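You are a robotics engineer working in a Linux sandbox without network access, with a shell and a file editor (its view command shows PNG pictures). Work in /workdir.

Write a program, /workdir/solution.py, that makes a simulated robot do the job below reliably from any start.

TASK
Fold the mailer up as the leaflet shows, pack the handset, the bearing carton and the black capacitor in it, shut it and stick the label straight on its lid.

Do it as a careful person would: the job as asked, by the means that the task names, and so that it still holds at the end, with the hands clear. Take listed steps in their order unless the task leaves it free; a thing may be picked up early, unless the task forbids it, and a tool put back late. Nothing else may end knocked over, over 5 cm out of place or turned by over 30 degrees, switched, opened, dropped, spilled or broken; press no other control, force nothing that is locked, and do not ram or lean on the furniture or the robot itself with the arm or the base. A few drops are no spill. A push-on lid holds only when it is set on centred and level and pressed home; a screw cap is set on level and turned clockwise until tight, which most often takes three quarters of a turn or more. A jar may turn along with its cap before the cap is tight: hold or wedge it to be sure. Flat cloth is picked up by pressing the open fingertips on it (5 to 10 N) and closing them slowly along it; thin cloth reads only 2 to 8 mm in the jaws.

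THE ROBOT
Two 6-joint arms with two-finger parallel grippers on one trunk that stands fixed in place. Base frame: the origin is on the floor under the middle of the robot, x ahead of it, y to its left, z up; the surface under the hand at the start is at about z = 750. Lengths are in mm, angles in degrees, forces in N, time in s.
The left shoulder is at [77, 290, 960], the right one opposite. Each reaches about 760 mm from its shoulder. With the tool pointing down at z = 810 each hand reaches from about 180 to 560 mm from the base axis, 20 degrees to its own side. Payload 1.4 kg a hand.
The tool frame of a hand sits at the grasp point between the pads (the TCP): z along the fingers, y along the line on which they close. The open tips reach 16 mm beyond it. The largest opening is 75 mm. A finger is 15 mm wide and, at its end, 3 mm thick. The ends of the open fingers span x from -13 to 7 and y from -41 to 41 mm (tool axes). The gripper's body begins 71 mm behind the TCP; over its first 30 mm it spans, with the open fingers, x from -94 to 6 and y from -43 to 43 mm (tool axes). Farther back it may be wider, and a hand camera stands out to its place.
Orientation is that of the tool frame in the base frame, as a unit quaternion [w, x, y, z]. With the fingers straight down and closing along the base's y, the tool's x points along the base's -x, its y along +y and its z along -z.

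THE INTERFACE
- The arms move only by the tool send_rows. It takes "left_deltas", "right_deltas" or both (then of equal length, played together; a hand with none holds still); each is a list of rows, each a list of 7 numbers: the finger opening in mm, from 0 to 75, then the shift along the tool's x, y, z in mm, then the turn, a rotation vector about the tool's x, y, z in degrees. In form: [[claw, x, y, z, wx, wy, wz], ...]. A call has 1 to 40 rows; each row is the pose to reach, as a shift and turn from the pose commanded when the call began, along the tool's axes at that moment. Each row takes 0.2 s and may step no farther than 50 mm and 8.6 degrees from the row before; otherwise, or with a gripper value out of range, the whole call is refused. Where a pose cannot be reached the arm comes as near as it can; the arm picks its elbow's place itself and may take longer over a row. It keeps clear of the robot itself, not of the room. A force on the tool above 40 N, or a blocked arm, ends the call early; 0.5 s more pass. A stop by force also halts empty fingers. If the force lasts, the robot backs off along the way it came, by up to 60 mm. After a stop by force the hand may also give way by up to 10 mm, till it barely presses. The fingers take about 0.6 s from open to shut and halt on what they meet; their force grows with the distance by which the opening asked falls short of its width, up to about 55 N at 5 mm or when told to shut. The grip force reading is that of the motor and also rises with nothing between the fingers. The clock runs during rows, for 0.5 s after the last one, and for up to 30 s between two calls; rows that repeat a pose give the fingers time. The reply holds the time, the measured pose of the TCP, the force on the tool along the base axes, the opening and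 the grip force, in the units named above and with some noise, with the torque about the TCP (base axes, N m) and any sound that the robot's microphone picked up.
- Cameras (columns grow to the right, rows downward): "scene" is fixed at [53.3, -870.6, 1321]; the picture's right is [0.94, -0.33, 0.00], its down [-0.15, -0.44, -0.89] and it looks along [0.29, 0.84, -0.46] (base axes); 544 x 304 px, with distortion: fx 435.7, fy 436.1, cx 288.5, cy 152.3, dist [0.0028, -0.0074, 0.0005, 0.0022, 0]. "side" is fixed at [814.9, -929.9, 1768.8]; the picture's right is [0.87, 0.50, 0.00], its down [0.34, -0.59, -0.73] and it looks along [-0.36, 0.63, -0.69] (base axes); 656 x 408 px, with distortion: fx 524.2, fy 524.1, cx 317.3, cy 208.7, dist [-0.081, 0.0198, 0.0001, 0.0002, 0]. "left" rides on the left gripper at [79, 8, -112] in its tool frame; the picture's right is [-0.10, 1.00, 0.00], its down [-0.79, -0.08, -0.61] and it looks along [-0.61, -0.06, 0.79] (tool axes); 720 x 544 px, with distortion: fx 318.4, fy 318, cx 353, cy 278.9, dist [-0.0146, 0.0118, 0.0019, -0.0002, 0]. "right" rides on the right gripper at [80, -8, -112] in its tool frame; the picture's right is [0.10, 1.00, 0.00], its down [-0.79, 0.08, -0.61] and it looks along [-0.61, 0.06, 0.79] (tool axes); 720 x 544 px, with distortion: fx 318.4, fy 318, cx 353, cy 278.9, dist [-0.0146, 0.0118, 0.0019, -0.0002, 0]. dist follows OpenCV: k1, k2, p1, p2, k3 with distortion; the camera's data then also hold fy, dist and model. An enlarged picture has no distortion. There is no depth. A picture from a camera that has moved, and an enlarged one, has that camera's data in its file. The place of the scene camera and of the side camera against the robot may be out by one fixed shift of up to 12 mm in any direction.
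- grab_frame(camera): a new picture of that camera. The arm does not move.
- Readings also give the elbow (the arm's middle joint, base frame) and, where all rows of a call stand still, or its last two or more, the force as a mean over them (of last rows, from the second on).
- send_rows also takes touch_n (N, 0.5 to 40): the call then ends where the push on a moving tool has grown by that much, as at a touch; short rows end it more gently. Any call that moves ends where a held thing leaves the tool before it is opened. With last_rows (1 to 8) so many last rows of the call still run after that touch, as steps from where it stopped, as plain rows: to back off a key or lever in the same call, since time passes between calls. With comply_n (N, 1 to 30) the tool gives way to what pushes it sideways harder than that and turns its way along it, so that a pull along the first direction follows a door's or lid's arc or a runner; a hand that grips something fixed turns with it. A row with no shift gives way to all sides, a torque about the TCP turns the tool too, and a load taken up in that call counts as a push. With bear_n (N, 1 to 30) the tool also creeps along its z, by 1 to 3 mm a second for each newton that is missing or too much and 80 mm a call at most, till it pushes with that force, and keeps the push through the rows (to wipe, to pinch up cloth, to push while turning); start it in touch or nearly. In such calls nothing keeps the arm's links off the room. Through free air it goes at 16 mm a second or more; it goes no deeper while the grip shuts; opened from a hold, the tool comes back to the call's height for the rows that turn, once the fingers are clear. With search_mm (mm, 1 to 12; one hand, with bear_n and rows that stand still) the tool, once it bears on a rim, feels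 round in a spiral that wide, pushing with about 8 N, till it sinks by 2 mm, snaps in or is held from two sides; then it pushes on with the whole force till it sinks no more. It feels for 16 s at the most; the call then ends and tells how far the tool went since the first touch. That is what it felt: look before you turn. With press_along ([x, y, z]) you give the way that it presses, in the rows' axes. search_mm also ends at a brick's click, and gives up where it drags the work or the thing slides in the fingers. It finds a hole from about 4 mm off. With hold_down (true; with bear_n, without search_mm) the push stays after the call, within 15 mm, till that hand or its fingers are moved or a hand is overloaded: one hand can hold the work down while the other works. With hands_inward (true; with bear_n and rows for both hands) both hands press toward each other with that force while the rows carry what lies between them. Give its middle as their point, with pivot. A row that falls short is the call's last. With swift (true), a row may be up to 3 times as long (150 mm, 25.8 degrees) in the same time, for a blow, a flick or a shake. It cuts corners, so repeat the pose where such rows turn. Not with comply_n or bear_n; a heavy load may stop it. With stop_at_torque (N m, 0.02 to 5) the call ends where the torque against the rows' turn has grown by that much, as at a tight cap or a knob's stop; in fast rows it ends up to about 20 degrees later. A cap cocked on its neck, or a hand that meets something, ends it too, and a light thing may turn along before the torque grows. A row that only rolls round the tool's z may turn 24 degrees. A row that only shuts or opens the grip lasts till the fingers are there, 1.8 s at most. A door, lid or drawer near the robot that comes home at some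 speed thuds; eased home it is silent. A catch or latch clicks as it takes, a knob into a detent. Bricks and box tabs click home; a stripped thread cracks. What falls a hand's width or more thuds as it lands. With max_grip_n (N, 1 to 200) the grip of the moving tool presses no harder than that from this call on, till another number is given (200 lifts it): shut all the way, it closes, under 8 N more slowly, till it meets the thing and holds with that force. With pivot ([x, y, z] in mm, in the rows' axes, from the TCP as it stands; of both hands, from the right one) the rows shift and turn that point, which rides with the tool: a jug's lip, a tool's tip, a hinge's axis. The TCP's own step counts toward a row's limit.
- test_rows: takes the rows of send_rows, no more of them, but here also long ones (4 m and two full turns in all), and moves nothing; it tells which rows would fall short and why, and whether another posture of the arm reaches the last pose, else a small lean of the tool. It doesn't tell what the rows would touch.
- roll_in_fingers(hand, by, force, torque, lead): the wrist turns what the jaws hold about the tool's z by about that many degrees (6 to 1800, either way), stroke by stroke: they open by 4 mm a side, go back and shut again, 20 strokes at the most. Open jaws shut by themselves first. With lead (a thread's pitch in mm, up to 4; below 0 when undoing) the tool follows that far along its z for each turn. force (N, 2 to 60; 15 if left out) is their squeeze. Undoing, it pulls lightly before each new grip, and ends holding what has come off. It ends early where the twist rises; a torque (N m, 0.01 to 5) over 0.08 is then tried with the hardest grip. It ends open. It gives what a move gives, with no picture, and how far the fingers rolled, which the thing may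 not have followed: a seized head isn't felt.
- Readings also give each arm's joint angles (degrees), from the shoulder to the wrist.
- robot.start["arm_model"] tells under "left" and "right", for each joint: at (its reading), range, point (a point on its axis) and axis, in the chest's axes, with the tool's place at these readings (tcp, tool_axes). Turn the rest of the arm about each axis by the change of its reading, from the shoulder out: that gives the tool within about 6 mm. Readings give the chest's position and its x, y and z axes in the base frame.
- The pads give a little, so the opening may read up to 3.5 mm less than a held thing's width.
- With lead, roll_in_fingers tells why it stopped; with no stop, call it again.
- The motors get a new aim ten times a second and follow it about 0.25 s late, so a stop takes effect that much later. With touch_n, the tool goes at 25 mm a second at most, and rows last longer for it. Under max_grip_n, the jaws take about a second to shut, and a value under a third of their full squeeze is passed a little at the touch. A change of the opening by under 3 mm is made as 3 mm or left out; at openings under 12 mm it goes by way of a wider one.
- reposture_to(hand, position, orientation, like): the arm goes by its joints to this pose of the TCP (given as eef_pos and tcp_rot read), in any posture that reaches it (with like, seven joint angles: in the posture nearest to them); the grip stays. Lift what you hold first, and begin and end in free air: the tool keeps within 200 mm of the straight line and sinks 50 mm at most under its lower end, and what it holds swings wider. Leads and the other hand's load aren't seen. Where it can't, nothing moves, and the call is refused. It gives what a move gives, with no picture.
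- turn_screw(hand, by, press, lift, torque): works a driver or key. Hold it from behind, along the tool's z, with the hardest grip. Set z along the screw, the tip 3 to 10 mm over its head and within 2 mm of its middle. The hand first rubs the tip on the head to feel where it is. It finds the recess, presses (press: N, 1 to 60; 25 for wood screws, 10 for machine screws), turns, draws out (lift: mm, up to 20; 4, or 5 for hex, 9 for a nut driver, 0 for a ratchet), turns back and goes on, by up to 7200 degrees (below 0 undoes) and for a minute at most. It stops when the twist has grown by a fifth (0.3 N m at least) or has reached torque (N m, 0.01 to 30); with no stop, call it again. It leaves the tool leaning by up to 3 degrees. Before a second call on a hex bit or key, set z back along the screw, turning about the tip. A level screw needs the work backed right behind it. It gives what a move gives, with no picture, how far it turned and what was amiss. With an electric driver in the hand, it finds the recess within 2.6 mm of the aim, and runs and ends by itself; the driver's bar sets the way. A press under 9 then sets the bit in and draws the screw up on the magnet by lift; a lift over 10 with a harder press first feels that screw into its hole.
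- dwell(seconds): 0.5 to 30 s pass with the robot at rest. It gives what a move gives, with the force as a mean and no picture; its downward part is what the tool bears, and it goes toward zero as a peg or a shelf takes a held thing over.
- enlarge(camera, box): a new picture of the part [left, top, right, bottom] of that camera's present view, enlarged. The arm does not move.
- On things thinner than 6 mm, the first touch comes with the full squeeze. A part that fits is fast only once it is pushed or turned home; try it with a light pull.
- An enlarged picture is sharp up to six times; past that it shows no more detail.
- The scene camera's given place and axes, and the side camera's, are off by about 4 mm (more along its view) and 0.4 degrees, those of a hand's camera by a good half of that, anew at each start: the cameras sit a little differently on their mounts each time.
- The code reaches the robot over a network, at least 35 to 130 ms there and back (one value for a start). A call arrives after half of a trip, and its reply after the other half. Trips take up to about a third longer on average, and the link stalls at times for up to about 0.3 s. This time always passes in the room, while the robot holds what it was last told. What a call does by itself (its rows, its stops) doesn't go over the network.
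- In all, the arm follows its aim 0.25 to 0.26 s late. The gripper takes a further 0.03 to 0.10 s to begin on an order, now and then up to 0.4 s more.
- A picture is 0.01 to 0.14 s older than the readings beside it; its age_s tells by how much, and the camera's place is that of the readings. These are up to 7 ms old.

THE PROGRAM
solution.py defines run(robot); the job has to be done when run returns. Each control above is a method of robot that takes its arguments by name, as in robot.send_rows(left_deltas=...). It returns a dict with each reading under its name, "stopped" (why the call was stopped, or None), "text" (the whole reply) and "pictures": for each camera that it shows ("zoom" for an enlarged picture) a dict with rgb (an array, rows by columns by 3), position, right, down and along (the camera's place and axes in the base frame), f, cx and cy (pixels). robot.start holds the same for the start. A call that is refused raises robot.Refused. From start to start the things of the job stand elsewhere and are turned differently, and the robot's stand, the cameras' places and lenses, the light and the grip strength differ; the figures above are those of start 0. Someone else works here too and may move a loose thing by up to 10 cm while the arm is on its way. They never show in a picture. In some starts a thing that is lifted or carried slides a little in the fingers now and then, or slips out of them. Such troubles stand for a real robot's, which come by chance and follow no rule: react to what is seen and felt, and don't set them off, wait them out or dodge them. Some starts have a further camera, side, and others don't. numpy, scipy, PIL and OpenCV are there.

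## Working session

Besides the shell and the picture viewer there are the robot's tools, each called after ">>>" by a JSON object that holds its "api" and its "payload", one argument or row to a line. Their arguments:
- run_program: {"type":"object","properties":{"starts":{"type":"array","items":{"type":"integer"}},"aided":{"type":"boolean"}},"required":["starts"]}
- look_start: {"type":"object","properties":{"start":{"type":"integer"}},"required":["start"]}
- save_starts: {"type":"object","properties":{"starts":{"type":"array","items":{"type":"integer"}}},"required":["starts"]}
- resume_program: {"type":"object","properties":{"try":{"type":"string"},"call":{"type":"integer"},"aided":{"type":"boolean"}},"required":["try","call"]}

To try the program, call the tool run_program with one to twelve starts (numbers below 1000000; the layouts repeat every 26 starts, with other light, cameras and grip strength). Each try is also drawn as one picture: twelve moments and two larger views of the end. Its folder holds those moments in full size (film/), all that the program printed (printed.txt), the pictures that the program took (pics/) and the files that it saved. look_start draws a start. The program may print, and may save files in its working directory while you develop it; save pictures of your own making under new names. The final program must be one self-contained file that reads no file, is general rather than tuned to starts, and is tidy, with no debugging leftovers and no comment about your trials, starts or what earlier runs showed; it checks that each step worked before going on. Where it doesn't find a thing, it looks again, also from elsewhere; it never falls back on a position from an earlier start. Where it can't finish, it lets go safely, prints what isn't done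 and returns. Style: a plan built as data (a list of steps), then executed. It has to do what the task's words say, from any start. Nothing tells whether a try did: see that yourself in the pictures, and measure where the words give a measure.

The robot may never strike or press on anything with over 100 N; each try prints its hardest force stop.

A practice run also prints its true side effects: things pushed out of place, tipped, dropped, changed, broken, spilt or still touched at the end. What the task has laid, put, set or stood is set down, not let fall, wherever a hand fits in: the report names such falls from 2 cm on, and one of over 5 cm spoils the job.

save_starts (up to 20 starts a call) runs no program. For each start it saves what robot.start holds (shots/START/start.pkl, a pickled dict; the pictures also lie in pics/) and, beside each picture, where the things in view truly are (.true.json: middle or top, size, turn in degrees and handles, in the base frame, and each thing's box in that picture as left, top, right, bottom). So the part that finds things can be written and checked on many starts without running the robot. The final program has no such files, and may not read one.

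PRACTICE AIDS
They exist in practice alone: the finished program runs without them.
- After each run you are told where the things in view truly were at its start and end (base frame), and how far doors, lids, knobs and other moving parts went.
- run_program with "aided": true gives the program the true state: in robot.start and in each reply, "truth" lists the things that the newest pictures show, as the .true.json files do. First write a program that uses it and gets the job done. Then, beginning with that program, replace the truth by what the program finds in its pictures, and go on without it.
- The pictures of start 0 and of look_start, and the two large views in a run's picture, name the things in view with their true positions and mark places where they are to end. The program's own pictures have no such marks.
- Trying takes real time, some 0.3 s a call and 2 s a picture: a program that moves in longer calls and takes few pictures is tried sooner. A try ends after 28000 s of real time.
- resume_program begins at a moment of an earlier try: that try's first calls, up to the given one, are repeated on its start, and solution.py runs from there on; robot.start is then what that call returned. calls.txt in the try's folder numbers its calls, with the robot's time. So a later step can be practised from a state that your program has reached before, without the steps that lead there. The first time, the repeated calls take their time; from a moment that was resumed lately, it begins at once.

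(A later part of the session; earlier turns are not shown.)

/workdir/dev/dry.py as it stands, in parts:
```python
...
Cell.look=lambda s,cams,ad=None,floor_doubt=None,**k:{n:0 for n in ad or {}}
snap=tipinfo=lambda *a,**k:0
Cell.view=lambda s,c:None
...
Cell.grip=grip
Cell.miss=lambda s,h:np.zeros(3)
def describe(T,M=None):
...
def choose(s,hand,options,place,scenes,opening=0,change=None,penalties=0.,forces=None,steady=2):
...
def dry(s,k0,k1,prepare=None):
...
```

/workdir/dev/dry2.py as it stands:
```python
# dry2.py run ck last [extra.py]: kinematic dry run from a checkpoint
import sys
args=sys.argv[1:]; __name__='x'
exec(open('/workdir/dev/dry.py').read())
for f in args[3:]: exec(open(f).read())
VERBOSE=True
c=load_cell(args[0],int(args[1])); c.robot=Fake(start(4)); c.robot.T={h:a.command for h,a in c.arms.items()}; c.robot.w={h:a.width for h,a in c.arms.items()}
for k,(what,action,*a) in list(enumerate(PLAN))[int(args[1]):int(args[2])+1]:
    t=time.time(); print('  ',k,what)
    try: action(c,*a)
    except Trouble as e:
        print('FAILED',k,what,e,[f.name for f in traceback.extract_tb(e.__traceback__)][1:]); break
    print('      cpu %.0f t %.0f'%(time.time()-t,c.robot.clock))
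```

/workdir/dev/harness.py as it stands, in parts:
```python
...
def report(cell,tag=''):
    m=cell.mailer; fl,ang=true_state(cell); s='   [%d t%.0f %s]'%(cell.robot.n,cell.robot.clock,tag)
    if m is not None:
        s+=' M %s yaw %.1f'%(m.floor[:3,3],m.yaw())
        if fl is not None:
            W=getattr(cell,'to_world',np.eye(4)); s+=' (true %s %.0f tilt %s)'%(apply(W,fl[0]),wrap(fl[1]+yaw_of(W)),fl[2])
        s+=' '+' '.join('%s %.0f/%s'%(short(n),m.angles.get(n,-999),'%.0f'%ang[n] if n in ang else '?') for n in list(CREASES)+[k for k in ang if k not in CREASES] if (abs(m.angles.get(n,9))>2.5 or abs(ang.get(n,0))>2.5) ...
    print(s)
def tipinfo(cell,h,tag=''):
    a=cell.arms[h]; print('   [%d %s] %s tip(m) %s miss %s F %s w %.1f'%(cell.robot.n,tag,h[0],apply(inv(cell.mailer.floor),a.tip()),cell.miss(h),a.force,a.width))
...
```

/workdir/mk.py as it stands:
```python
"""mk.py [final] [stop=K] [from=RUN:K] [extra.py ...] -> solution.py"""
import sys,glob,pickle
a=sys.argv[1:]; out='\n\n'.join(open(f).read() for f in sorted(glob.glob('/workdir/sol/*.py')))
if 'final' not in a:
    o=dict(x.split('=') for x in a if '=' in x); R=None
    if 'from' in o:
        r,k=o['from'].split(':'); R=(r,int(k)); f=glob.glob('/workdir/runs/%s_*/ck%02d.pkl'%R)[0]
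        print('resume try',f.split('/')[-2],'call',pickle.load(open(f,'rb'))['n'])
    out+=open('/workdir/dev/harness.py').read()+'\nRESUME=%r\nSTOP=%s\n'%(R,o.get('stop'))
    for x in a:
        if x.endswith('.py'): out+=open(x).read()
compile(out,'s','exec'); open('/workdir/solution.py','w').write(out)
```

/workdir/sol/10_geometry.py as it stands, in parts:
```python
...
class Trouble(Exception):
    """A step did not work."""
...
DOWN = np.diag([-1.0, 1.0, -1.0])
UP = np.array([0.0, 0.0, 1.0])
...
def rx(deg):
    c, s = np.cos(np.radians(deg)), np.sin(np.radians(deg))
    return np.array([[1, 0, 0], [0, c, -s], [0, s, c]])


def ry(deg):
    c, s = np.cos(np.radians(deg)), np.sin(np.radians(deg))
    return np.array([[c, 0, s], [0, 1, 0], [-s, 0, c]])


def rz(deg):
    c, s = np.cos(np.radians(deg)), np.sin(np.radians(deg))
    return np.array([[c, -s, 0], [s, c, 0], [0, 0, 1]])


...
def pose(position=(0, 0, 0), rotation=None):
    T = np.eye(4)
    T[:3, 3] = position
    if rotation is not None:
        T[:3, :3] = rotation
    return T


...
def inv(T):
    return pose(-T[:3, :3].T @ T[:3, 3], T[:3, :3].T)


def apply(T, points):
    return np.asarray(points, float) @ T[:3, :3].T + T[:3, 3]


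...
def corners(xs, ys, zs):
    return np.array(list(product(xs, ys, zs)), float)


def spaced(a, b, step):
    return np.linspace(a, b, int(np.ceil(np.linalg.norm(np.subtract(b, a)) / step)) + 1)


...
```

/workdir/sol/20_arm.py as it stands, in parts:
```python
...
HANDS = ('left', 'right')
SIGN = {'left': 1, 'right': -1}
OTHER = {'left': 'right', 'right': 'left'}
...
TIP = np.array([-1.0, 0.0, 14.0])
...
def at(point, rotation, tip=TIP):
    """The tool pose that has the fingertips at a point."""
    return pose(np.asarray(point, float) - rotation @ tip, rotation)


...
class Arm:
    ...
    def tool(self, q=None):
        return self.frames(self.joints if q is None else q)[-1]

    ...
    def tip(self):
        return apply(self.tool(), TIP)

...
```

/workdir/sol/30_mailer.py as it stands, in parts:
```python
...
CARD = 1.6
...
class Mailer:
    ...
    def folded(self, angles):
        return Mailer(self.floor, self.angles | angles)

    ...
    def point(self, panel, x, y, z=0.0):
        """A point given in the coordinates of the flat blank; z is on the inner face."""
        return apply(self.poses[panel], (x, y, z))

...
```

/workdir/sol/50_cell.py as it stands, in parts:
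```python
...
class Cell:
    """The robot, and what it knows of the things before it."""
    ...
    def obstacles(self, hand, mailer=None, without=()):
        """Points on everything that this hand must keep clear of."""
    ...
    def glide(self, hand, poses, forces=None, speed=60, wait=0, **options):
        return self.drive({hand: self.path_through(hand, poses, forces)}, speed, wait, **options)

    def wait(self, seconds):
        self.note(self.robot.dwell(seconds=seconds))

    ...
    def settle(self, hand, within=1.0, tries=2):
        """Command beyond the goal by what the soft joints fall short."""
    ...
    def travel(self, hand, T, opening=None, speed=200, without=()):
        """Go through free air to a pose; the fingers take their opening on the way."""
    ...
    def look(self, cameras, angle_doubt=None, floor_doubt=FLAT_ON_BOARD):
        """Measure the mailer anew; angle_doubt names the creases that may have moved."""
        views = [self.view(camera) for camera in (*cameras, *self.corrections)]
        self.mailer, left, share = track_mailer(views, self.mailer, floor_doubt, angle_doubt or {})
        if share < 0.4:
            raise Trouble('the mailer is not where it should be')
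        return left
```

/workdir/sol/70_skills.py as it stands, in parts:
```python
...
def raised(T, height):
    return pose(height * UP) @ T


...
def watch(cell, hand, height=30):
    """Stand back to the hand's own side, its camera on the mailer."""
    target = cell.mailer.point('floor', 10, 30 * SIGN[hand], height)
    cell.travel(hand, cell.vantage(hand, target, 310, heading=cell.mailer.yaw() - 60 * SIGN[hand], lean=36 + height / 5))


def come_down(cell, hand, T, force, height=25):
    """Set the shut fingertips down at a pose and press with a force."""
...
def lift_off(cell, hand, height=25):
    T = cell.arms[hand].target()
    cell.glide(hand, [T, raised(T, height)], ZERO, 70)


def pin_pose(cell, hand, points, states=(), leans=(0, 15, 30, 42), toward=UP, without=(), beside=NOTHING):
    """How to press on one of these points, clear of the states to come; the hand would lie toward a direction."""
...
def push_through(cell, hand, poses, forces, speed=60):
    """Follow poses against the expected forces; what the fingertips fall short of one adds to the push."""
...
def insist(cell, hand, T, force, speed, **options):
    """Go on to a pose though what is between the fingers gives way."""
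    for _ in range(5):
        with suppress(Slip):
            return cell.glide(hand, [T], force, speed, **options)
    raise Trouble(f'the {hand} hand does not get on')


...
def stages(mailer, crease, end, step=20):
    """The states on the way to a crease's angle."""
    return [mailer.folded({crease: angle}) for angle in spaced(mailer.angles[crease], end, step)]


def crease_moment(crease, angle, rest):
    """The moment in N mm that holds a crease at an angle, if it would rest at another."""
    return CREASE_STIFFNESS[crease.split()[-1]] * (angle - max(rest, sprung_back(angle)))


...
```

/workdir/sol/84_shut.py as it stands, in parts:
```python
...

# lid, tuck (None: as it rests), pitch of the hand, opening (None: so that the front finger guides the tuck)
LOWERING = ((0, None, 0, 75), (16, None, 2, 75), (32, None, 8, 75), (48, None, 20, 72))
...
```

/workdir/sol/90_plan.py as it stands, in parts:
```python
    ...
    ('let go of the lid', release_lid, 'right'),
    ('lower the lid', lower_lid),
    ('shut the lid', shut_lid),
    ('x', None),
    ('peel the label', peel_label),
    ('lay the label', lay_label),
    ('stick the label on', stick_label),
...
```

>>> {"api": "resume_program", "payload": {
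  "try": "068_start4",
  "call": 820,
  "aided": true
}}

```text
start 4: the program ran to its end; ended at 832 s after 59 calls; force stops 0; side effects: none; picture: runs/069_start4/film.png
truly, at the start (base frame, mm): mailer middle [437.0, 10.0, 763.0], turned -90.0 degrees; handset middle [420.0, 396.0, 770.0], turned -44.0 degrees; mailer inside top [441.0, 10.0, 764.0], turned -90.0 degrees; bearing carton middle [320.0, 214.0, 770.0], turned 106.0 degrees; black capacitor middle [486.0, 304.0, 771.0], turned -36.0 degrees; label middle [477.0, -310.0, 837.0], turned -90.0 degrees; mailer right front ear middle [352.0, -98.0, 763.0], turned to -0.0 degrees (shut 90.0, open 0.0); mailer front wall middle [350.0, 10.0, 763.0], turned to 0.0 degrees (shut 90.0, open 0.0); mailer left front ear middle [352.0, 118.0, 763.0], turned to -0.0 degrees (shut 90.0, open 0.0); mailer left inner wall middle [437.0, 193.0, 763.0], turned to -0.0 degrees (shut 90.0, open 0.0); mailer left wall top middle [437.0, 160.0, 763.0], turned to -0.0 degrees (shut 90.0, open 0.0); mailer left outer wall middle [437.0, 127.0, 763.0], turned to 0.0 degrees (shut 90.0, open 0.0); mailer right outer wall middle [437.0, -107.0, 763.0], turned to 0.0 degrees (shut 90.0, open 0.0); mailer right wall top middle [437.0, -140.0, 763.0], turned to -0.0 degrees (shut 90.0, open 0.0); mailer right inner wall middle [437.0, -173.0, 763.0], turned to -0.0 degrees (shut 90.0, open 0.0); mailer left back ear middle [522.0, 118.0, 763.0], turned to 0.0 degrees (shut 90.0, open 0.0)
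truly, at the end (base frame, mm): mailer middle [351.0, 70.0, 763.0], turned -80.0 degrees; handset middle [362.0, 68.0, 772.0], turned -84.0 degrees; mailer inside top [355.0, 71.0, 764.0], turned -80.0 degrees; bearing carton middle [393.0, 29.0, 772.0], turned 100.0 degrees; black capacitor middle [372.0, 111.0, 773.0], turned 10.0 degrees; label middle [477.0, -310.0, 837.0], turned -90.0 degrees; mailer left lid wing middle [356.0, 158.0, 873.0], turned to 69.4 degrees (shut 90.0, open 0.0); mailer right lid wing middle [384.0, -3.0, 872.0], turned to 88.3 degrees (shut 90.0, open 0.0); mailer tuck flap middle [351.0, 70.0, 939.0], turned to 56.1 degrees (shut 90.0, open 0.0); mailer left wall top middle [336.0, 153.0, 825.0], turned to 83.0 degrees (shut 90.0, open 0.0); mailer right wall top middle [367.0, -12.0, 825.0], turned to 87.7 degrees (shut 90.0, open 0.0); mailer lid middle [393.0, 78.0, 878.0], turned to 17.6 degrees (shut 90.0, open 0.0); mailer right front ear middle [335.0, -18.0, 793.0], turned to 89.5 degrees (shut 90.0, open 0.0); mailer right outer wall middle [367.0, -14.0, 794.0], turned to 89.6 degrees (shut 90.0, open 0.0); mailer left inner wall middle [337.0, 150.0, 795.0], turned to 96.3 degrees (shut 90.0, open 0.0); mailer left outer wall middle [336.0, 155.0, 794.0], turned to 89.6 degrees (shut 90.0, open 0.0)
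truly, parts that move: mailer right front ear turns from 90 (shut) to 0 (open) degrees: -0 at the start, -0 to 89.5 on the way, 89.5 at the end; mailer front wall turns from 90 (shut) to 0 (open) degrees: 0 at the start, 0 to 88.4 on the way, 88.4 at the end; mailer left front ear turns from 90 (shut) to 0 (open) degrees: -0 at the start, -0 to 89.5 on the way, 89.5 at the end; mailer left inner wall turns from 90 (shut) to 0 (open) degrees: -0 at the start, -0 to 97.4 on the way, 96.3 at the end; mailer left wall top turns from 90 (shut) to 0 (open) degrees: -0 at the start, -0 to 83 on the way, 83 at the end; mailer left outer wall turns from 90 (shut) to 0 (open) degrees: 0 at the start, 0 to 89.6 on the way, 89.6 at the end; mailer right outer wall turns from 90 (shut) to 0 (open) degrees: 0 at the start, 0 to 89.6 on the way, 89.6 at the end; mailer right wall top turns from 90 (shut) to 0 (open) degrees: -0 at the start, -0 to 87.8 on the way, 87.7 at the end
4   4.5 -10.4] F [1.1 0.  3.4] w 55.2
   [848 t809 shut 1] M [419.8  75.4 761. ] yaw 8.9 (true [401.8  68.  765. ] 10 tilt 2) front 86/88 back 90/90 lid 57/27 tuck 113/89 LW 92/92 RW 88/88
   [848 ] l tip(m) [-18.2  -5.2 117.2] miss [-11.3   4.6 -14.9] F [-2.7  3.1  6.4] w 55.2
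   [851 t810 shut 2] M [419.8  75.4 761. ] yaw 8.9 (true [402.8  67.  767. ] 11 tilt 4) front 86/88 back 90/90 lid 64/32 tuck 111/89 LW 92/92 RW 88/88
   [851 ] l tip(m) [-17.1  -6.4 115. ] miss [-17.    4.9 -21.2] F [-1.3  1.2  7.1] w 55.2
   [854 t811 shut 3] M [419.8  75.4 761. ] yaw 8.9 (true [403.8  67.  769. ] 11 tilt 6) front 86/88 back 90/90 lid 68/35 tuck 107/89 LW 92/92 RW 88/88
   [854 ] l tip(m) [-15.7  -6.9 113.2] miss [-21.2   4.8 -24.7] F [-1.5  1.3  8. ] w 55.2
   [857 t813 shut 4] M [419.8  75.4 761. ] yaw 8.9 (true [402.8  66.  763. ] 11 tilt 0) front 86/88 back 90/91 lid 70/32 tuck 99/72 LW 92/92 RW 88/88
   [857 ] l tip(m) [-28.4  -6.7 103.2] miss [-21.7   4.5 -22.3] F [1.3 1.7 4.7] w 57.1
   [860 t814 shut 5] M [419.8  75.4 761. ] yaw 8.9 (true [400.8  64.  763. ] 13 tilt 0) front 86/88 back 90/91 lid 80/24 tuck 94/84 LW 92/92 RW 88/88
   [860 ] l tip(m) [-18.8 -11.2 100.4] miss [-37.1   6.6 -28.4] F [0.1 1.5 6.3] w 56.9
   [863 t816 shut 6] M [419.8  75.4 761. ] yaw 8.9 (true [400.8  63.  764. ] 13 tilt 1) front 86/88 back 90/90 lid 90/20 tuck 90/88 LW 92/92 RW 88/88
   [863 ] l tip(m) [-11.  -11.3 100.4] miss [-46.7   5.2 -38.7] F [-3.5  4.1 14. ] w 56.9
   [866 t818 press 6] M [419.8  75.4 761. ] yaw 8.9 (true [400.8  63.  766. ] 13 tilt 3) front 86/88 back 90/90 lid 90/23 tuck 90/88 LW 92/92 RW 88/88
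   [866 ] l tip(m) [ -9.7 -11.6  98.8] miss [-48.    5.3 -37. ] F [-2.4  4.5 15.3] w 57.1
   [869 t820 press 12] M [419.8  75.4 761. ] yaw 8.9 (true [403.8  63.  781. ] 14 tilt 19) front 86/88 back 90/90 lid 90/42 tuck 90/88 LW 92/92 RW 88/88
   [869 ] l tip(m) [  2.7 -10.8  91.9] miss [-60.1   2.6 -30.1] F [ 1.4  2.6 14.2] w 57.6
   [872 t823 press 20] M [419.8  75.4 761. ] yaw 8.9 (true [405.8  64.  788. ] 14 tilt 27) front 86/88 back 90/85 lid 90/56 tuck 90/88 LW 92/92 RW 88/88
   [872 ] l tip(m) [ 9.  -9.5 82.1] miss [-66.1   0.3 -20.3] F [ 3.6  1.6 13.8] w 57.8
   [879 t832 end] M [419.8  75.4 761. ] yaw 8.9 (true [344.8  68.  763. ] 10 tilt 0) front 86/? back 90/? lid 90/18 tuck 90/56 LW 92/69 RW 88/88
   [879 t832 real 110 cpu 1] M [419.8  75.4 761. ] yaw 8.9 (true [344.8  68.  763. ] 10 tilt 0) front 86/? back 90/? lid 90/18 tuck 90/56 LW 92/69 RW 88/88
```

```bash
cd /workdir && head -16 runs/069_start4/printed.txt | cut -c1-250; ls runs/069_start4/ runs/069_start4/pics | head -60; cat dev/v.py dev/lib.py
```

```text
== 35 lower the lid (call 820)
   [834 t800 lowered] M [422.8  75.8 760.9] yaw 8.8 (true [419.8  76.  763. ] 9 tilt 0) front 86/88 back 90/? lid 48/38 tuck 61/63 LW 93/92 RW 89/88
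   [834 ] l tip(m) [-33.1   0.5 110. ] miss [-6.6 -0.4 -2.6] F [ 4.1 -1.   0.7] w 74.9
   [834 ] r tip(m) [-64.   -9.7  36.2] miss [-2.4  1.3  1.1] F [-0.8 -0.3 -0.4] w 0.0
   [842 t804 real 42 cpu 2] M [419.8  75.4 761. ] yaw 8.9 (true [419.8  76.  763. ] 9 tilt 0) front 86/88 back 91/? lid 39/38 tuck 62/63 LW 92/92 RW 88/88
== 36 shut the lid (call 842)
   [845 t807 shut 0] M [419.8  75.4 761. ] yaw 8.9 (true [400.8  68.  763. ] 10 tilt 0) front 86/88 back 90/90 lid 50/23 tuck 113/90 LW 92/92 RW 88/88
   [845 ] l tip(m) [-18.4  -4.3 120. ] miss [ -6.4   4.5 -10.4] F [1.1 0.  3.4] w 55.2
   [848 t809 shut 1] M [419.8  75.4 761. ] yaw 8.9 (true [401.8  68.  765. ] 10 tilt 2) front 86/88 back 90/90 lid 57/27 tuck 113/89 LW 92/92 RW 88/88
   [848 ] l tip(m) [-18.2  -5.2 117.2] miss [-11.3   4.6 -14.9] F [-2.7  3.1  6.4] w 55.2
   [851 t810 shut 2] M [419.8  75.4 761. ] yaw 8.9 (true [402.8  67.  767. ] 11 tilt 4) front 86/88 back 90/90 lid 64/32 tuck 111/89 LW 92/92 RW 88/88
   [851 ] l tip(m) [-17.1  -6.4 115. ] miss [-17.    4.9 -21.2] F [-1.3  1.2  7.1] w 55.2
   [854 t811 shut 3] M [419.8  75.4 761. ] yaw 8.9 (true [403.8  67.  769. ] 11 tilt 6) front 86/88 back 90/90 lid 68/35 tuck 107/89 LW 92/92 RW 88/88
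   [854 ] l tip(m) [-15.7  -6.9 113.2] miss [-21.2   4.8 -24.7] F [-1.5  1.3  8. ] w 55.2
   [857 t813 shut 4] M [419.8  75.4 761. ] yaw 8.9 (true [402.8  66.  763. ] 11 tilt 0) front 86/88 back 90/91 lid 70/32 tuck 99/72 LW 92/92 RW 88/88
   [857 ] l tip(m) [-28.4  -6.7 103.2] miss [-21.7   4.5 -22.3] F [1.3 1.7 4.7] w 57.1
runs/069_start4/:
calls.txt
ck36.pkl
ck37.pkl
film
film.png
log.pkl
pics
printed.txt
solution.py
v0834.pkl
v0839.pkl
v0840.pkl
v0841.pkl
v0842.pkl
v0845.pkl
v0848.pkl
v0851.pkl
v0854.pkl
v0857.pkl
v0860.pkl
v0863.pkl
v0866.pkl
v0869.pkl
v0872.pkl
v0878.pkl
v0879.pkl

runs/069_start4/pics:
890_zoom.json
890_zoom.png
904_zoom.json
904_zoom.png
909_left.json
909_left.png
910_right.json
910_right.png
911_zoom.json
911_zoom.png
912_zoom.json
912_zoom.png
915_right.json
915_right.png
918_right.json
918_right.png
921_right.json
921_right.png
924_right.json
924_right.png
927_right.json
927_right.png
930_right.json
930_right.png
933_right.json
933_right.png
936_right.json
936_right.png
940_right.json
940_right.png
943_right.json
# v.py run cols width [o] n n n-m ...   (o: overlay belief)
exec(open('/workdir/dev/lib.py').read())
r=sys.argv[1]; a=sys.argv[4:]; N=view_numbers(r); sel=[]
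for x in a:
    if x=='o': continue
    if x.startswith('-'): sel+=N[int(x):]
    elif '-' in x: lo,hi=map(int,x.split('-')); sel+=[n for n in N if lo<=n<=hi]
    else: sel.append(int(x))
ims=[]
for n in sel:
    v,c=load_view(r,n); ims.append(label_im(overlay(v,c.mailer) if 'o' in a else v.raw[:,:,::-1].copy(),'%d %s'%(n,v.name)))
sheet(ims,int(sys.argv[2]),int(sys.argv[3])); print(sel)
import glob,pickle,json,sys,time
for f in sorted(glob.glob('/workdir/sol/*.py')): exec(compile(open(f).read(),f,'exec'))
np.set_printoptions(precision=2,suppress=True,linewidth=200)
def things(s):
    T={}
    for f in glob.glob(f'/workdir/shots/{s}/pics/*.true.json'):
        for t in json.load(open(f))['things']: T[t['name']]=t
    return T
def start(s): return pickle.load(open(f'/workdir/shots/{s}/start.pkl','rb'))
def rpose(r,h):
    w,x,y,z=r[h+'_tcp_rot']; return pose(r[h+'_eef_pos'],Rotation.from_quat([x,y,z,w]).as_matrix())
def overlay(v,m,path=None):
    im=(v.rgb[:,:,::-1]*(0.6+0.4*v.clear[...,None])).clip(0,255).astype(np.uint8).copy()
    pts,px,n,pan,bk=expected_edges(v,m)
    for u,b in zip(px,bk): cv2.circle(im,(int(round(u[0]*4)),int(round(u[1]*4))),4,(255,0,0) if b else (0,0,255),-1,8,2)
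    if path: cv2.imwrite(path,im)
    return im
exec(open('/workdir/dev/harness.py').read().split('def run(robot)')[0].replace('Cell.view=spy_view',''))
np.set_printoptions(precision=1,suppress=True,linewidth=200)
def rundir(r): return glob.glob('/workdir/runs/%s*'%r)[0]
def load_cell(r,k):
    c=Cell.__new__(Cell); restore(c,pickle.load(open(rundir(r)+'/ck%02d.pkl'%k,'rb'))['state']); return c
def load_view(r,n):
    d=pickle.load(open(rundir(r)+'/v%04d.pkl'%n,'rb')); v=View(d['pic'],d['camera'],(1,.2) if d['name'] in HANDS else (1,.08))
    v.clear=np.unpackbits(d['clear'])[:v.clear.size].reshape(v.clear.shape); c=Cell.__new__(Cell); restore(c,d['state']); v.name=d['name']; v.raw=d['pic']['rgb']
    class R: truth=d['truth']
    c.robot=R; return v,c
def view_numbers(r): return sorted(int(f[-8:-4]) for f in glob.glob(rundir(r)+'/v*.pkl'))
def sheet(ims,cols,W,path='/workdir/dev/m.png'):
    ims=[cv2.resize(i,(W,int(i.shape[0]*W/i.shape[1])),interpolation=cv2.INTER_AREA) for i in ims]; rows=[]
    for i in range(0,len(ims),cols):
        r=ims[i:i+cols]; H=max(a.shape[0] for a in r)
        rows.append(np.hstack([np.pad(a,((0,H-a.shape[0]),(0,0),(0,0))) for a in r]+[np.zeros((H,W,3),np.uint8)]*(cols-len(r))))
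    cv2.imwrite(path,np.vstack(rows))
def label_im(im,t):
    im=np.ascontiguousarray(im); cv2.putText(im,t,(4,24),0,.8,(0,0,255),2); return im
```

```bash
cd /workdir && python3 dev/v.py 069 3 520 834 840 841 845 848 854
```

```text
[834, 840, 841, 845, 848, 854]
```

View /workdir/dev/m.png

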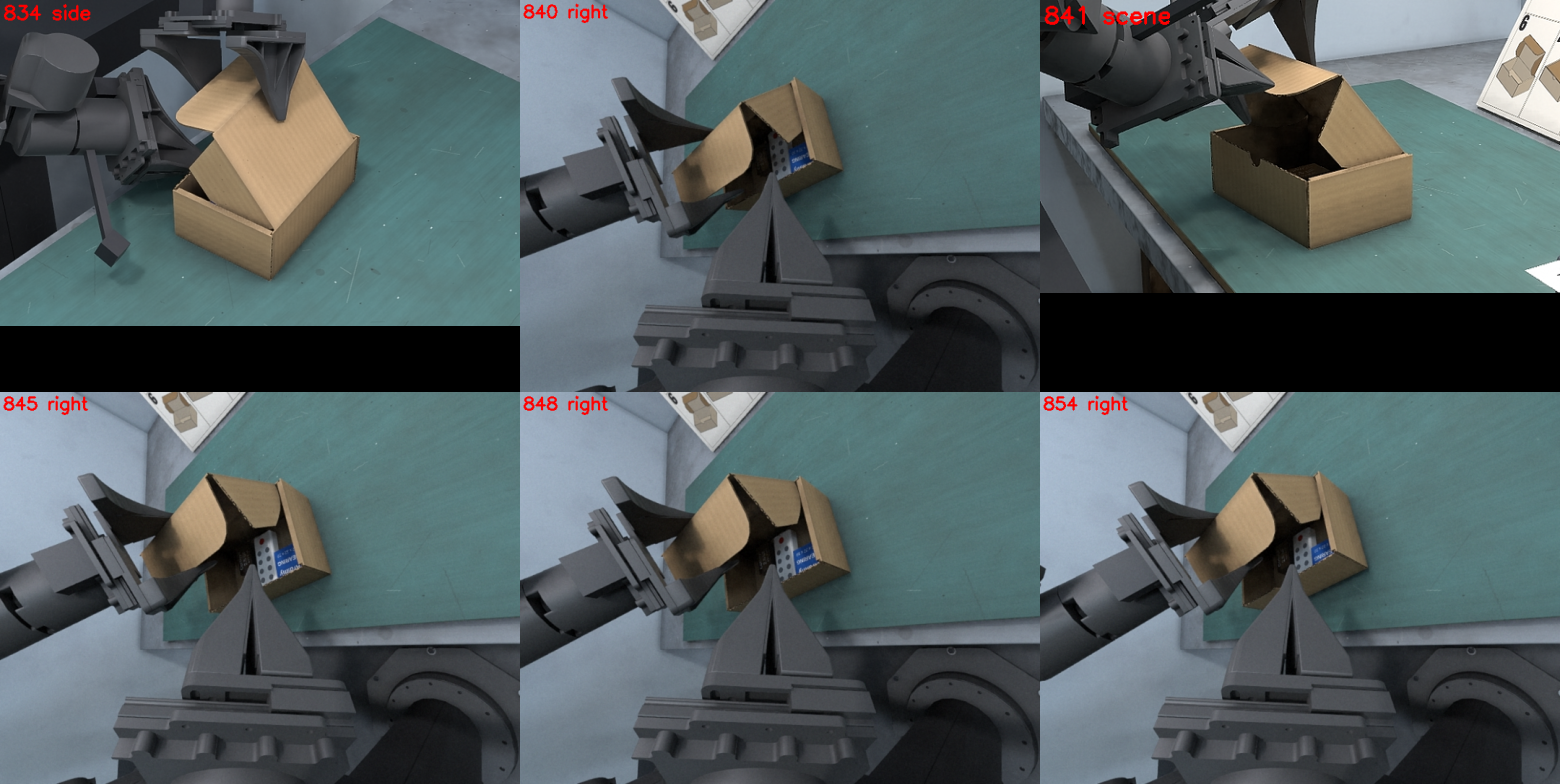

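```bash
cd /workdir && python3 - <<'E'
s=open('sol/84_shut.py').read()
i=s.index('# lid, tuck (None: as it rests)')
s=s[:i]+'''RIDGE = 228.3      # the crease between lid and tuck
SPANS = (42, 41)    # how far from it the fingertips bear on the lid and on the tuck
TUCKED = 110       # the tuck passes the front wall at this angle


def ridge_grip(state, spans=SPANS):
    """Where the rear fingertip bears on the lid, and the jaws' pitch and opening with the front one on the tuck."""
    rear = state.point('lid', RIDGE - spans[0], 0, -CARD / 2)
    across = (state.point('tuck', RIDGE + spans[1], 0, -CARD / 2) - rear) @ state.floor[:3, :3]
    return rear, np.degrees(np.arctan2(-across[2], -across[0])), np.linalg.norm(across)


def astride(box, stance, rear, pitch, opening):
    """The pose of jaws that close along the box; stance is the tool's rotation against the box at no pitch."""
    frame = box.floor[:3, :3] @ ry(-pitch)
    return at(rear - frame[:, 0] * opening / 2, frame @ stance, (5 if stance[2, 0] < 0 else -7.6, 0, 16))


def lid_weight(state):
    """The force from above that holds the lid where it is."""
    return -UP * crease_moment('lid', max(state.angles['lid'], 24), 0) / 85


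def plan_lowering(cell):
    """Which hand lowers the lid till both fingertips bear on its ridge, its stance, and the states and grips on the way."""
    box = cell.mailer
    lid, tuck = box.angles['lid'], box.angles['tuck']
    landed = box.folded({'lid': max(50, lid + 4), 'tuck': max(72, tuck + 8)})
    states = [box] + [landed.folded({'lid': angle}) for angle in spaced(lid, landed.angles['lid'], 13)[1:]]
    rear, pitch, opening = ridge_grip(landed)
    front = lambda state: state.point('tuck', RIDGE + SPANS[1], 0)
    grips = [(rear + front(state) - front(landed), pitch, opening) for state in states]
    later = [landed.folded({'lid': angle, 'tuck': TUCKED}) for angle in (52, 66)]
    steps = grips + [ridge_grip(state) for state in later]
    options = list(product(range(0, 46, 5), (90, -90)))
    for hand in sorted(HANDS, key=lambda hand: -SIGN[hand] * (box.floor[1, 3] + 20)):
        stances = [rx(-SIGN[hand] * lean) @ rz(spin) @ DOWN for lean, spin in options]
        scenes = [cell.obstacles(hand, state, ('lid', 'tuck')) for state in states + later]
        with suppress(Trouble):
            first = cell.choose(hand, stances, lambda stance, k: astride(box, stance, *steps[k]), scenes, [step[2] for step in steps],
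                                penalties=np.array([abs(lean - 15) / 4 for lean, _ in options]))[0]
            return hand, (box.floor[:3, :3] @ ry(-pitch)).T @ first[:3, :3], states, grips
    raise Trouble('no hand has room to lower the lid')


def look_at_ridge(cell):
    cell.look(HANDS, {'lid': 8, 'tuck': 10}, (8, 8, 1, 1.5, 1.5, 4))
    report(cell, 'ridge')


def felt_spans(cell, hand):
    """How far from the ridge the fingertips bear on the lid and on the tuck."""
    box, arm = cell.mailer, cell.arms[hand]
    tips = sorted(apply(arm.tool(), corners((-1,), (-arm.width / 2, arm.width / 2), (16,))), key=lambda tip: tip @ box.floor[:3, 0])
    spans = np.array([RIDGE - apply(inv(box.poses['lid']), tips[1])[0], apply(inv(box.poses['tuck']), tips[0])[0] - RIDGE])
    print('      spans', spans, arm.width, ridge_grip(box, spans)[1:])
    if spans.min() < 20 or spans[1] > 55:
        raise Trouble('the fingers are not astride the lid and its tuck')
    return spans * arm.width / ridge_grip(box, spans)[2]


def steer_ridge(cell, hand, stance, lid, tuck):
    """Bring lid and tuck to these angles; the fingertips stay on their spots."""
    box, spans = cell.mailer, felt_spans(cell, hand)
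    offset = pose(cell.arms[hand].tip() - apply(astride(box, stance, *ridge_grip(box, spans)), TIP))
    print('      offset', offset[:3, 3])
    for angles in np.linspace((box.angles['lid'], box.angles['tuck']), (lid, tuck), 3)[1:]:
        state = box.folded(dict(zip(('lid', 'tuck'), angles)))
        grip = ridge_grip(state, spans)
        insist(cell, hand, offset @ astride(box, stance, *grip), lid_weight(state), 40, opening=grip[2])
    with suppress(Slip):
        cell.settle(hand, 2, 1)
    tipinfo(cell, hand)
    cell.mailer = state
    look_at_ridge(cell)


def tuck_depth(box):
    """How far the tuck's edge is behind the front wall and below its top."""
    return (box.point('tuck', 285, 0) - box.point('front', -118, 0)) @ box.floor[:3, :3] @ [[1, 0], [0, 0], [0, -1]]


def shut_lid(cell):
    """Lower the lid, squeeze its tuck in behind the front wall and push it home."""
    hand, stance, states, grips = plan_lowering(cell)
    poses = [astride(cell.mailer, stance, *grip) for grip in grips]
    cell.travel(hand, raised(poses[0], 25), grips[0][2])
    cell.glide(hand, [raised(poses[0], 4)])
    cell.settle(hand, 2, 1)
    cell.glide(hand, poses, [lid_weight(state) for state in states], 50)
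    cell.settle(hand, 2, 2)
    tipinfo(cell, hand)
    cell.mailer = states[-1]
    look_at_ridge(cell)
    steer_ridge(cell, hand, stance, 51, 93)
    for lid in (52, 53, 66, 68, 70):
        behind_wall, below_top = tuck_depth(cell.mailer)
        print('      depth', behind_wall, below_top)
        if below_top < 6 and (lid > 60 or behind_wall < 0 or cell.mailer.angles['tuck'] < TUCKED - 4):
            steer_ridge(cell, hand, stance, lid, TUCKED)
    if min(tuck_depth(cell.mailer)) < 2:
        raise Trouble('the tuck does not go in behind the front wall')
    box, spans = cell.mailer, felt_spans(cell, hand)
    states = stages(box, 'lid', 91, 10)
    poses = [astride(box, stance, ridge_grip(state, spans)[0], 0, 64) for state in states]
    insist(cell, hand, poses[0], 1.5 * lid_weight(box), 40, opening=64)
    snap(cell, 'let tuck go', (OTHER[hand],)); tipinfo(cell, hand)
    push_through(cell, hand, poses[1:], [2.5 * lid_weight(state) for state in states[1:]], 40)
    cell.mailer = states[-1].folded({'tuck': 90})
    snap(cell, 'down', (OTHER[hand],)); tipinfo(cell, hand)
    cell.wait(4)
    lift_off(cell, hand, 50)
    snap(cell, 'off', (OTHER[hand],))
    watch(cell, hand)
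    cell.look(HANDS, {'lid': 8}, (8, 8, 1, 1, 1, 4))


def press_lid(cell):
    box = cell.mailer
    hand = 'left' if box.floor[1, 3] > -20 else 'right'
    come_down(cell, hand, pin_pose(cell, hand, [box.folded({'lid': 90}).point('lid', 215, 0, -CARD / 2)], without=('lid', 'tuck')), 14)
    snap(cell, 'pressed', (OTHER[hand],))
    cell.wait(6)
    lift_off(cell, hand, 50)
    snap(cell, 'off', (OTHER[hand],))
    watch(cell, hand)
    cell.wait(10)
    cell.look(HANDS, {'lid': 8}, (8, 8, 1, 1, 1, 4))
'''
open('sol/84_shut.py','w').write(s)
s=open('sol/90_plan.py').read()
s=s.replace("""    ('lower the lid', lower_lid),
    ('shut the lid', shut_lid),
    ('x', None),
""","""    ('shut the lid', shut_lid),
    ('press the lid home', press_lid),
    ('x', lambda cell: 0),
""")
open('sol/90_plan.py','w').write(s)
s=open('dev/dry.py').read()
s=s.replace("snap=tipinfo=lambda *a,**k:0","snap=tipinfo=report=lab=lambda *a,**k:0")
open('dev/dry.py','w').write(s)
E
OMP_NUM_THREADS=1 python3 dev/dry2.py 068 35 36 2>&1 | tail -30; python3 mk.py from=068:35 stop=37
```

```text
   35 shut the lid
     l h-95 l26 s15 r30 m7 | h-95 l26 s15 r30 m19 | h-95 l26 s15 r30 m26 | h-95 l26 s15 r30 m33 | h-95 l26 s15 r30 m39 | h-54 l29 s-31 r25 m55 | h-36 l37 s-52 r18 m39
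      spans [40.7 42.6] 68.09140395261731 (np.float64(-4.450818238003172), np.float64(68.33863774491152))
      offset [-1.2  2.  -2.7]
      depth -0.4910330707263525 -26.52079815038971
      spans [39.6 47.5] 58.307160597091986 (np.float64(11.529211795715021), np.float64(61.377163205514016))
      offset [-2.5  4.4 -5.6]
      depth 13.88449239006471 -16.614784232487114
      depth 13.88449239006471 -16.614784232487114
      spans [37.3 53.7] 49.15309536243071 (np.float64(29.744004968982853), np.float64(55.17990732961655))
      offset [-4.   7.3 -9.2]
      depth 12.991452926675876 9.052601765978988
      depth 12.991452926675876 9.052601765978988
      spans [32.9 66.7] 49.29193807493659 (np.float64(55.03590309196281), np.float64(64.69676016755979))
FAILED 35 shut the lid the fingers are not astride the lid and its tuck ['shut_lid', 'felt_spans']
resume try 068_start4 call 820
```

```bash
cd /workdir && python3 - <<'E'
s=open('sol/84_shut.py').read()
s=s.replace('''def astride(box, stance, rear, pitch, opening):''','''def lower_corner(stance):
    """The tool's x at the corner of a fingertip that touches first."""
    return 5 if stance[2, 0] < 0 else -7.6


def astride(box, stance, rear, pitch, opening):''')
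s=s.replace("(5 if stance[2, 0] < 0 else -7.6, 0, 16))","(lower_corner(stance), 0, 16))")
s=s.replace("def felt_spans(cell, hand):","def felt_spans(cell, hand, stance):").replace("felt_spans(cell, hand)\n","felt_spans(cell, hand, stance)\n")
s=s.replace("""    tips = sorted(apply(arm.tool(), corners((-1,), (-arm.width / 2, arm.width / 2), (16,))), key=lambda tip: tip @ box.floor[:3, 0])
""","""    tips = apply(arm.tool(), corners((lower_corner(stance),), (-arm.width / 2, arm.width / 2), (16,)))
    tips = tips[np.argsort(tips @ box.floor[:3, 0])]
""")
open('sol/84_shut.py','w').write(s)
s=open('dev/dry.py').read()
s=s.replace("Cell.miss=lambda","""_note=Cell.note
def note(s,r):
    _note(s,r)
    for a in s.arms.values():
        if getattr(a,'goal',None) is not None: a.joints=a.goal
    return r
Cell.note=note
Cell.miss=lambda""")
open('dev/dry.py','w').write(s)
E
OMP_NUM_THREADS=1 python3 dev/dry2.py 068 35 36 2>&1 | tail -30; python3 mk.py from=068:35 stop=37
```

```text
   35 shut the lid
     l h-95 l26 s15 r30 m7 | h-95 l26 s15 r30 m19 | h-95 l26 s15 r30 m26 | h-95 l26 s15 r30 m33 | h-95 l26 s15 r30 m39 | h-54 l29 s-31 r25 m55 | h-36 l37 s-52 r18 m39
      spans [42.  41.1] 68.09140395261731 (np.float64(-5.8159821062573105), np.float64(68.12519958580151))
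      offset [-0.  0. -0.]
      depth -0.4910330707263525 -26.52079815038971
      spans [41.9 41.2] 58.29852343078501 (np.float64(5.5800174522098285), np.float64(58.37177050986207))
      offset [-0.1  0.1 -0.1]
      depth 13.88449239006471 -16.614784232487114
      depth 13.88449239006471 -16.614784232487114
      spans [41.9 41.3] 48.92430921017076 (np.float64(15.040913872456503), np.float64(49.02555302455132))
      offset [-0.1  0.2 -0.1]
      depth 12.991452926675876 9.052601765978988
      depth 12.991452926675876 9.052601765978988
      spans [41.8 41.4] 48.9270157057375 (np.float64(29.260965664247863), np.float64(49.04139360687749))
      push 4.7 +0.0 [0. 0. 0.]      push 5.2 +0.0 [0. 0. 0.]      push 5.7 +0.0 [0. 0. 0.]
      cpu 0 t 27
   36 press the lid home
     l h0 l0 s9 r21 m32 | h0 l0 s9 r29 m27
      cpu 2 t 54
resume try 068_start4 call 820
```

>>> {"api": "resume_program", "payload": {
  "try": "068_start4",
  "call": 820,
  "aided": true
}}

```text
start 4: the program ran to its end; ended at 797 s after 12 calls; force stops 0; side effects: post box lid is still touched; post box flap is still touched; picture: runs/070_start4/film.png
truly, at the start (base frame, mm): mailer middle [437.0, 10.0, 763.0], turned -90.0 degrees; handset middle [420.0, 396.0, 770.0], turned -44.0 degrees; mailer inside top [441.0, 10.0, 764.0], turned -90.0 degrees; bearing carton middle [320.0, 214.0, 770.0], turned 106.0 degrees; black capacitor middle [486.0, 304.0, 771.0], turned -36.0 degrees; label middle [477.0, -310.0, 837.0], turned -90.0 degrees; mailer right front ear middle [352.0, -98.0, 763.0], turned to -0.0 degrees (shut 90.0, open 0.0); mailer front wall middle [350.0, 10.0, 763.0], turned to 0.0 degrees (shut 90.0, open 0.0); mailer left front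 ear middle [352.0, 118.0, 763.0], turned to -0.0 degrees (shut 90.0, open 0.0); mailer left inner wall middle [437.0, 193.0, 763.0], turned to -0.0 degrees (shut 90.0, open 0.0); mailer left wall top middle [437.0, 160.0, 763.0], turned to -0.0 degrees (shut 90.0, open 0.0); mailer left outer wall middle [437.0, 127.0, 763.0], turned to 0.0 degrees (shut 90.0, open 0.0); mailer right outer wall middle [437.0, -107.0, 763.0], turned to 0.0 degrees (shut 90.0, open 0.0); mailer right wall top middle [437.0, -140.0, 763.0], turned to -0.0 degrees (shut 90.0, open 0.0); mailer right inner wall middle [437.0, -173.0, 763.0], turned to -0.0 degrees (shut 90.0, open 0.0); mailer left back ear middle [522.0, 118.0, 763.0], turned to 0.0 degrees (shut 90.0, open 0.0)
truly, at the end (base frame, mm): mailer middle [427.0, 78.0, 763.0], turned -81.0 degrees; handset middle [436.0, 78.0, 772.0], turned -85.0 degrees; mailer inside top [431.0, 79.0, 764.0], turned -81.0 degrees; bearing carton middle [413.0, 34.0, 772.0], turned 92.0 degrees; black capacitor middle [444.0, 117.0, 773.0], turned 10.0 degrees; label middle [477.0, -310.0, 837.0], turned -90.0 degrees; mailer tuck flap middle [423.0, 77.0, 920.0], turned to 93.1 degrees (shut 90.0, open 0.0); mailer lid middle [465.0, 84.0, 877.0], turned to 16.4 degrees (shut 90.0, open 0.0); mailer left lid wing middle [430.0, 156.0, 871.0], turned to 91.7 degrees (shut 90.0, open 0.0); mailer right lid wing middle [455.0, 3.0, 871.0], turned to 88.3 degrees (shut 90.0, open 0.0); mailer left wall top middle [414.0, 161.0, 825.0], turned to 82.0 degrees (shut 90.0, open 0.0); mailer right wall top middle [441.0, -5.0, 825.0], turned to 87.7 degrees (shut 90.0, open 0.0); mailer back wall middle [482.0, 87.0, 794.0], turned to 91.2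 degrees (shut 90.0, open 0.0); mailer front wall middle [371.0, 69.0, 794.0], turned to 87.2 degrees (shut 90.0, open 0.0); mailer left inner wall middle [415.0, 158.0, 795.0], turned to 97.3 degrees (shut 90.0, open 0.0); mailer right inner wall middle [440.0, -2.0, 795.0], turned to 91.6 degrees (shut 90.0, open 0.0)
truly, parts that move: mailer right front ear turns from 90 (shut) to 0 (open) degrees: -0 at the start, -0 to 89.5 on the way, 89.5 at the end; mailer front wall turns from 90 (shut) to 0 (open) degrees: 0 at the start, 0 to 87.2 on the way, 87.2 at the end; mailer left front ear turns from 90 (shut) to 0 (open) degrees: -0 at the start, -0 to 89.5 on the way, 89.5 at the end; mailer left inner wall turns from 90 (shut) to 0 (open) degrees: -0 at the start, -0 to 97.4 on the way, 97.3 at the end; mailer left wall top turns from 90 (shut) to 0 (open) degrees: -0 at the start, -0 to 82 on the way, 82 at the end; mailer left outer wall turns from 90 (shut) to 0 (open) degrees: 0 at the start, 0 to 0 on the way, 0 at the end; mailer right outer wall turns from 90 (shut) to 0 (open) degrees: 0 at the start, 0 to 89.6 on the way, 89.6 at the end; mailer right wall top turns from 90 (shut) to 0 (open) degrees: -0 at the start, -0 to 87.7 on the way, 87.7 at the end
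== 35 shut the lid (call 820)
FAILED Trouble('the left hand is held up by something')
  File "solution.py", line 2458, in run
         ~~~~~~^^^^^^^^^^^^
    cell.settle(hand, 2, 2)
  File "solution.py", line 1058, in settle

   [832 t796 fail] M [422.8  75.8 760.9] yaw 8.8 (true [420.8  76.  763. ] 9 tilt 0) front 86/87 back 89/91 lid 3/16 tuck 61/93 LW 93/92 RW 89/88
```

```bash
cd /workdir && python3 dev/v.py 070 2 640 -4; cat sol/20_arm.py | head -150; cat dev/lg.py
```

```text
[829, 830, 831, 832]
# ---------------------------------------------------------------------------- the arms' build

HANDS = ('left', 'right')
SIGN = {'left': 1, 'right': -1}
OTHER = {'left': 'right', 'right': 'left'}
JOINT_RANGE = np.array([[-148, 173], [-88, 118], [22, 167], [-88, 88], [2, 178], [-118, 118]], float)
STIFFNESS = np.array([80, 80, 80, 30, 15, 10.0])           # N m per radian
FRICTION = np.array([0.2, 0.75, 0.52, 0.34, 0.34, 0.32])   # degrees by which a joint trails
SAG = np.array([0, 0.04, 0.12, 0.4, 0.3, 0.2])             # degrees per N m that no reading shows
MASSES = ((1.47, (0, 0, 132)), (0.98, (125, 0, 55)), (0.47, (0, 0, -40)), (0.4, (0, 0, -20)), (0.7, (-40, 0, -100)))
TIP = np.array([-1.0, 0.0, 14.0])
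WRIST = np.array([-44, 0, -166.3])
FINGER = ((0, 12.6, 3), (40, 43, 8), (53, 53, 13), (71, 99, 21), (87, 99, 25))   # height, width, thickness


def link_frames(hand, q):
    """Frames of the turret, upper arm, forearm, wrist link, roll motor and tool."""
    s = SIGN[hand]
    turret = pose((60, 300 * s, 960), rz(-s * q[0]))
    upper = turret @ pose((20, 0, 0), ry(q[1]))
    fore = upper @ pose((0, 0, 264), ry(q[2] - 90))
    wrist = fore @ pose((245, 0, 60), ry(q[3] - 90))
    motor = wrist @ pose((0, 0, -74), rx(s * (q[4] - 90)))
    tool = motor @ pose(rotation=rz(s * q[5])) @ pose((-44, 0, -166.3), DOWN)
    return turret, upper, fore, wrist, motor, tool


def forward(hand, q):
    return link_frames(hand, q)[-1]


def inverse(hand, T):
    """Joint angles for a tool pose; the elbow is stretched where the pose is too far away."""
    s = SIGN[hand]
    w = apply(T, WRIST) - (60, 300 * s, 960)
    yaw = np.degrees(np.arctan2(w[1], w[0]))
    M = rz(-yaw) @ T[:3, :3] @ DOWN
    pitch = np.arctan2(M[0, 2], M[2, 2])
    side = np.degrees(np.arcsin(min(1, max(-1, -M[1, 2]))))
    roll = np.degrees(np.arctan2(M[1, 0], M[1, 1]))
    r = np.hypot(w[0], w[1]) - 20 + 74 * np.sin(pitch)
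    z = w[2] + 74 * np.cos(pitch)
    fore = np.hypot(245, 60)
    c = min(1, max(-1, (r * r + z * z - 264 ** 2 - fore ** 2) / (2 * 264 * fore)))
    bend = np.arccos(c)
    q2 = np.degrees(np.arctan2(r, z) - np.arctan2(fore * np.sin(bend), 264 + fore * c))
    q3 = np.degrees(bend + np.arctan2(60, 245))
    return np.array([-s * yaw, q2, q3, 180 + np.degrees(pitch) - q2 - q3, 90 + s * side, s * roll])


def within_range(q):
    return q.clip(JOINT_RANGE[:, 0] + 0.5, JOINT_RANGE[:, 1] - 0.5)


def read_pose(reading, hand):
    w, x, y, z = reading[hand + '_tcp_rot']
    return pose(reading[hand + '_eef_pos'], Rotation.from_quat([x, y, z, w]).as_matrix())


def at(point, rotation, tip=TIP):
    """The tool pose that has the fingertips at a point."""
    return pose(np.asarray(point, float) - rotation @ tip, rotation)


def joint_margin(q):
    return min((q - JOINT_RANGE[:, 0]).min(), (JOINT_RANGE[:, 1] - q).min())


def joint_axes(hand, frames):
    """Direction of, and a point on, each joint's axis."""
    turret, upper, fore, wrist, motor, _ = frames
    s = SIGN[hand]
    axes = [-s * UP, upper[:3, 1], fore[:3, 1], wrist[:3, 1], s * motor[:3, 0], s * motor[:3, 2]]
    return np.array(axes), np.array([F[:3, 3] for F in (turret, upper, fore, wrist, motor, motor)])


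def joint_torques(hand, q, force):
    """What each joint must give, in N m, for the fingertips to push with a force."""
    frames = link_frames(hand, q)
    axes, origins = joint_axes(hand, frames)
    return (np.cross(apply(frames[-1], TIP) - origins, force) * axes).sum(1) / 1000


def sag(hand, q):
    """How far the arm's own weight bends each joint."""
    frames = link_frames(hand, q)
    axes, origins = joint_axes(hand, frames)
    mass = np.array([0] + [m for m, _ in MASSES])
    centres = np.array([(0, 0, 0)] + [apply(F, c) for F, (_, c) in zip(frames[1:], MASSES)])
    arms = np.triu(np.ones((6, 6))) * mass
    levers = arms @ centres - arms.sum(1)[:, None] * origins
    return SAG * 9.81e-3 * (levers[:, 0] * axes[:, 1] - levers[:, 1] * axes[:, 0])


class Shape:
    """A union of convex parts."""

    def __init__(self, parts):
        hulls = [np.unique(ConvexHull(part).equations.round(4), axis=0) for part in parts]
        self.parts = parts
        self.planes = np.vstack(hulls).astype(np.float32)
        self.starts = np.cumsum([0] + [len(hull) for hull in hulls[:-1]])
        self.vertices = np.vstack(parts)
        self.bounds = self.vertices.min(0) - 30, self.vertices.max(0) + 30
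        self.cloud = np.unique(np.vstack([
            spaced(part[i], part[j], 14) for part in parts for face in ConvexHull(part).simplices
            for i, j in zip(face, np.roll(face, 1))]) // 9 * 9 + 4.5, axis=0)

    def distances(self, points):
        beyond = self.planes[:, :3] @ points.T.astype(np.float32) + self.planes[:, 3:]
        return np.maximum.reduceat(beyond, self.starts).min(0)


@lru_cache(maxsize=None)
def hand_shape(opening, load):
    """The gripper with its camera and the corners of what it carries, in the tool frame."""
    parts = [np.array(load)] if load else []
    for s in (1, -1):
        cuts = [corners((5 - width, 5), (s * opening / 2, s * (opening / 2 + thick)), (16 - height,))
                for height, width, thick in FINGER]
        parts += [np.vstack(pair) for pair in zip(cuts, cuts[1:])]
    ring = [rz(a) @ (33, 0, 0) for a in range(0, 360, 45)]
    parts.append(corners((-94, 6), (-46, 46), (-71, -101)))
    parts.append(np.array([p + (-44, 0, z) for p in ring for z in (-101, -196)]))
    parts.append(corners((-15, 70), (-10, 10), (-104, -120)))
    parts.append(corners((62, 99), (-22, 22), (-93, -131)))
    return Shape(parts)


def link_spheres(frames):
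    """Centres of spheres of 40 mm radius that cover the wrist with its motor, and the forearm."""
    fore, wrist, motor = (F[:3, 3] for F in frames[2:5])
    return np.vstack([apply(frames[3], [(74, 0, -74), (42, 0, -74)]), np.linspace(motor, wrist, 3), np.linspace(wrist, fore, 7)[1:]])


class Arm:
    """One arm: how its readings err, what it was told and where it is."""

    def __init__(self, hand):
        self.hand = hand
        self.errors = np.zeros(17)      # joint zeros, foot shift, foot tilt, camera shift, camera turn
        self.mount = np.eye(4)
        self.joints = np.zeros(6)
        self.command = np.eye(4)
        self.adrift = False             # the robot fell short of a row and took another pose for the command
        self.goal = np.zeros(6)
        self.lead = np.zeros(6)
        self.heading = np.zeros(6)
        self.opening = 75.0
        self.width = 75.0
import sys,pickle,glob
exec(open('/workdir/src/a_base.py').read()); np.set_printoptions(precision=1,suppress=True,linewidth=200)
L=pickle.load(open(sorted(glob.glob('/workdir/runs/%s_*'%sys.argv[1]))[0]+'/log.pkl','rb'))
for l in L:
    if int(sys.argv[2])<=l['n']<=int(sys.argv[3]) and l['kind']=='rows':
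        for h in HANDS:
            T=read_pose(l['r'],h); print(l['n'],h[0],apply(T,(0,0,16)),'cmd',apply(l['state'][0][h],(0,0,16)),'F',l['r'][h+'_ft_force'])
```

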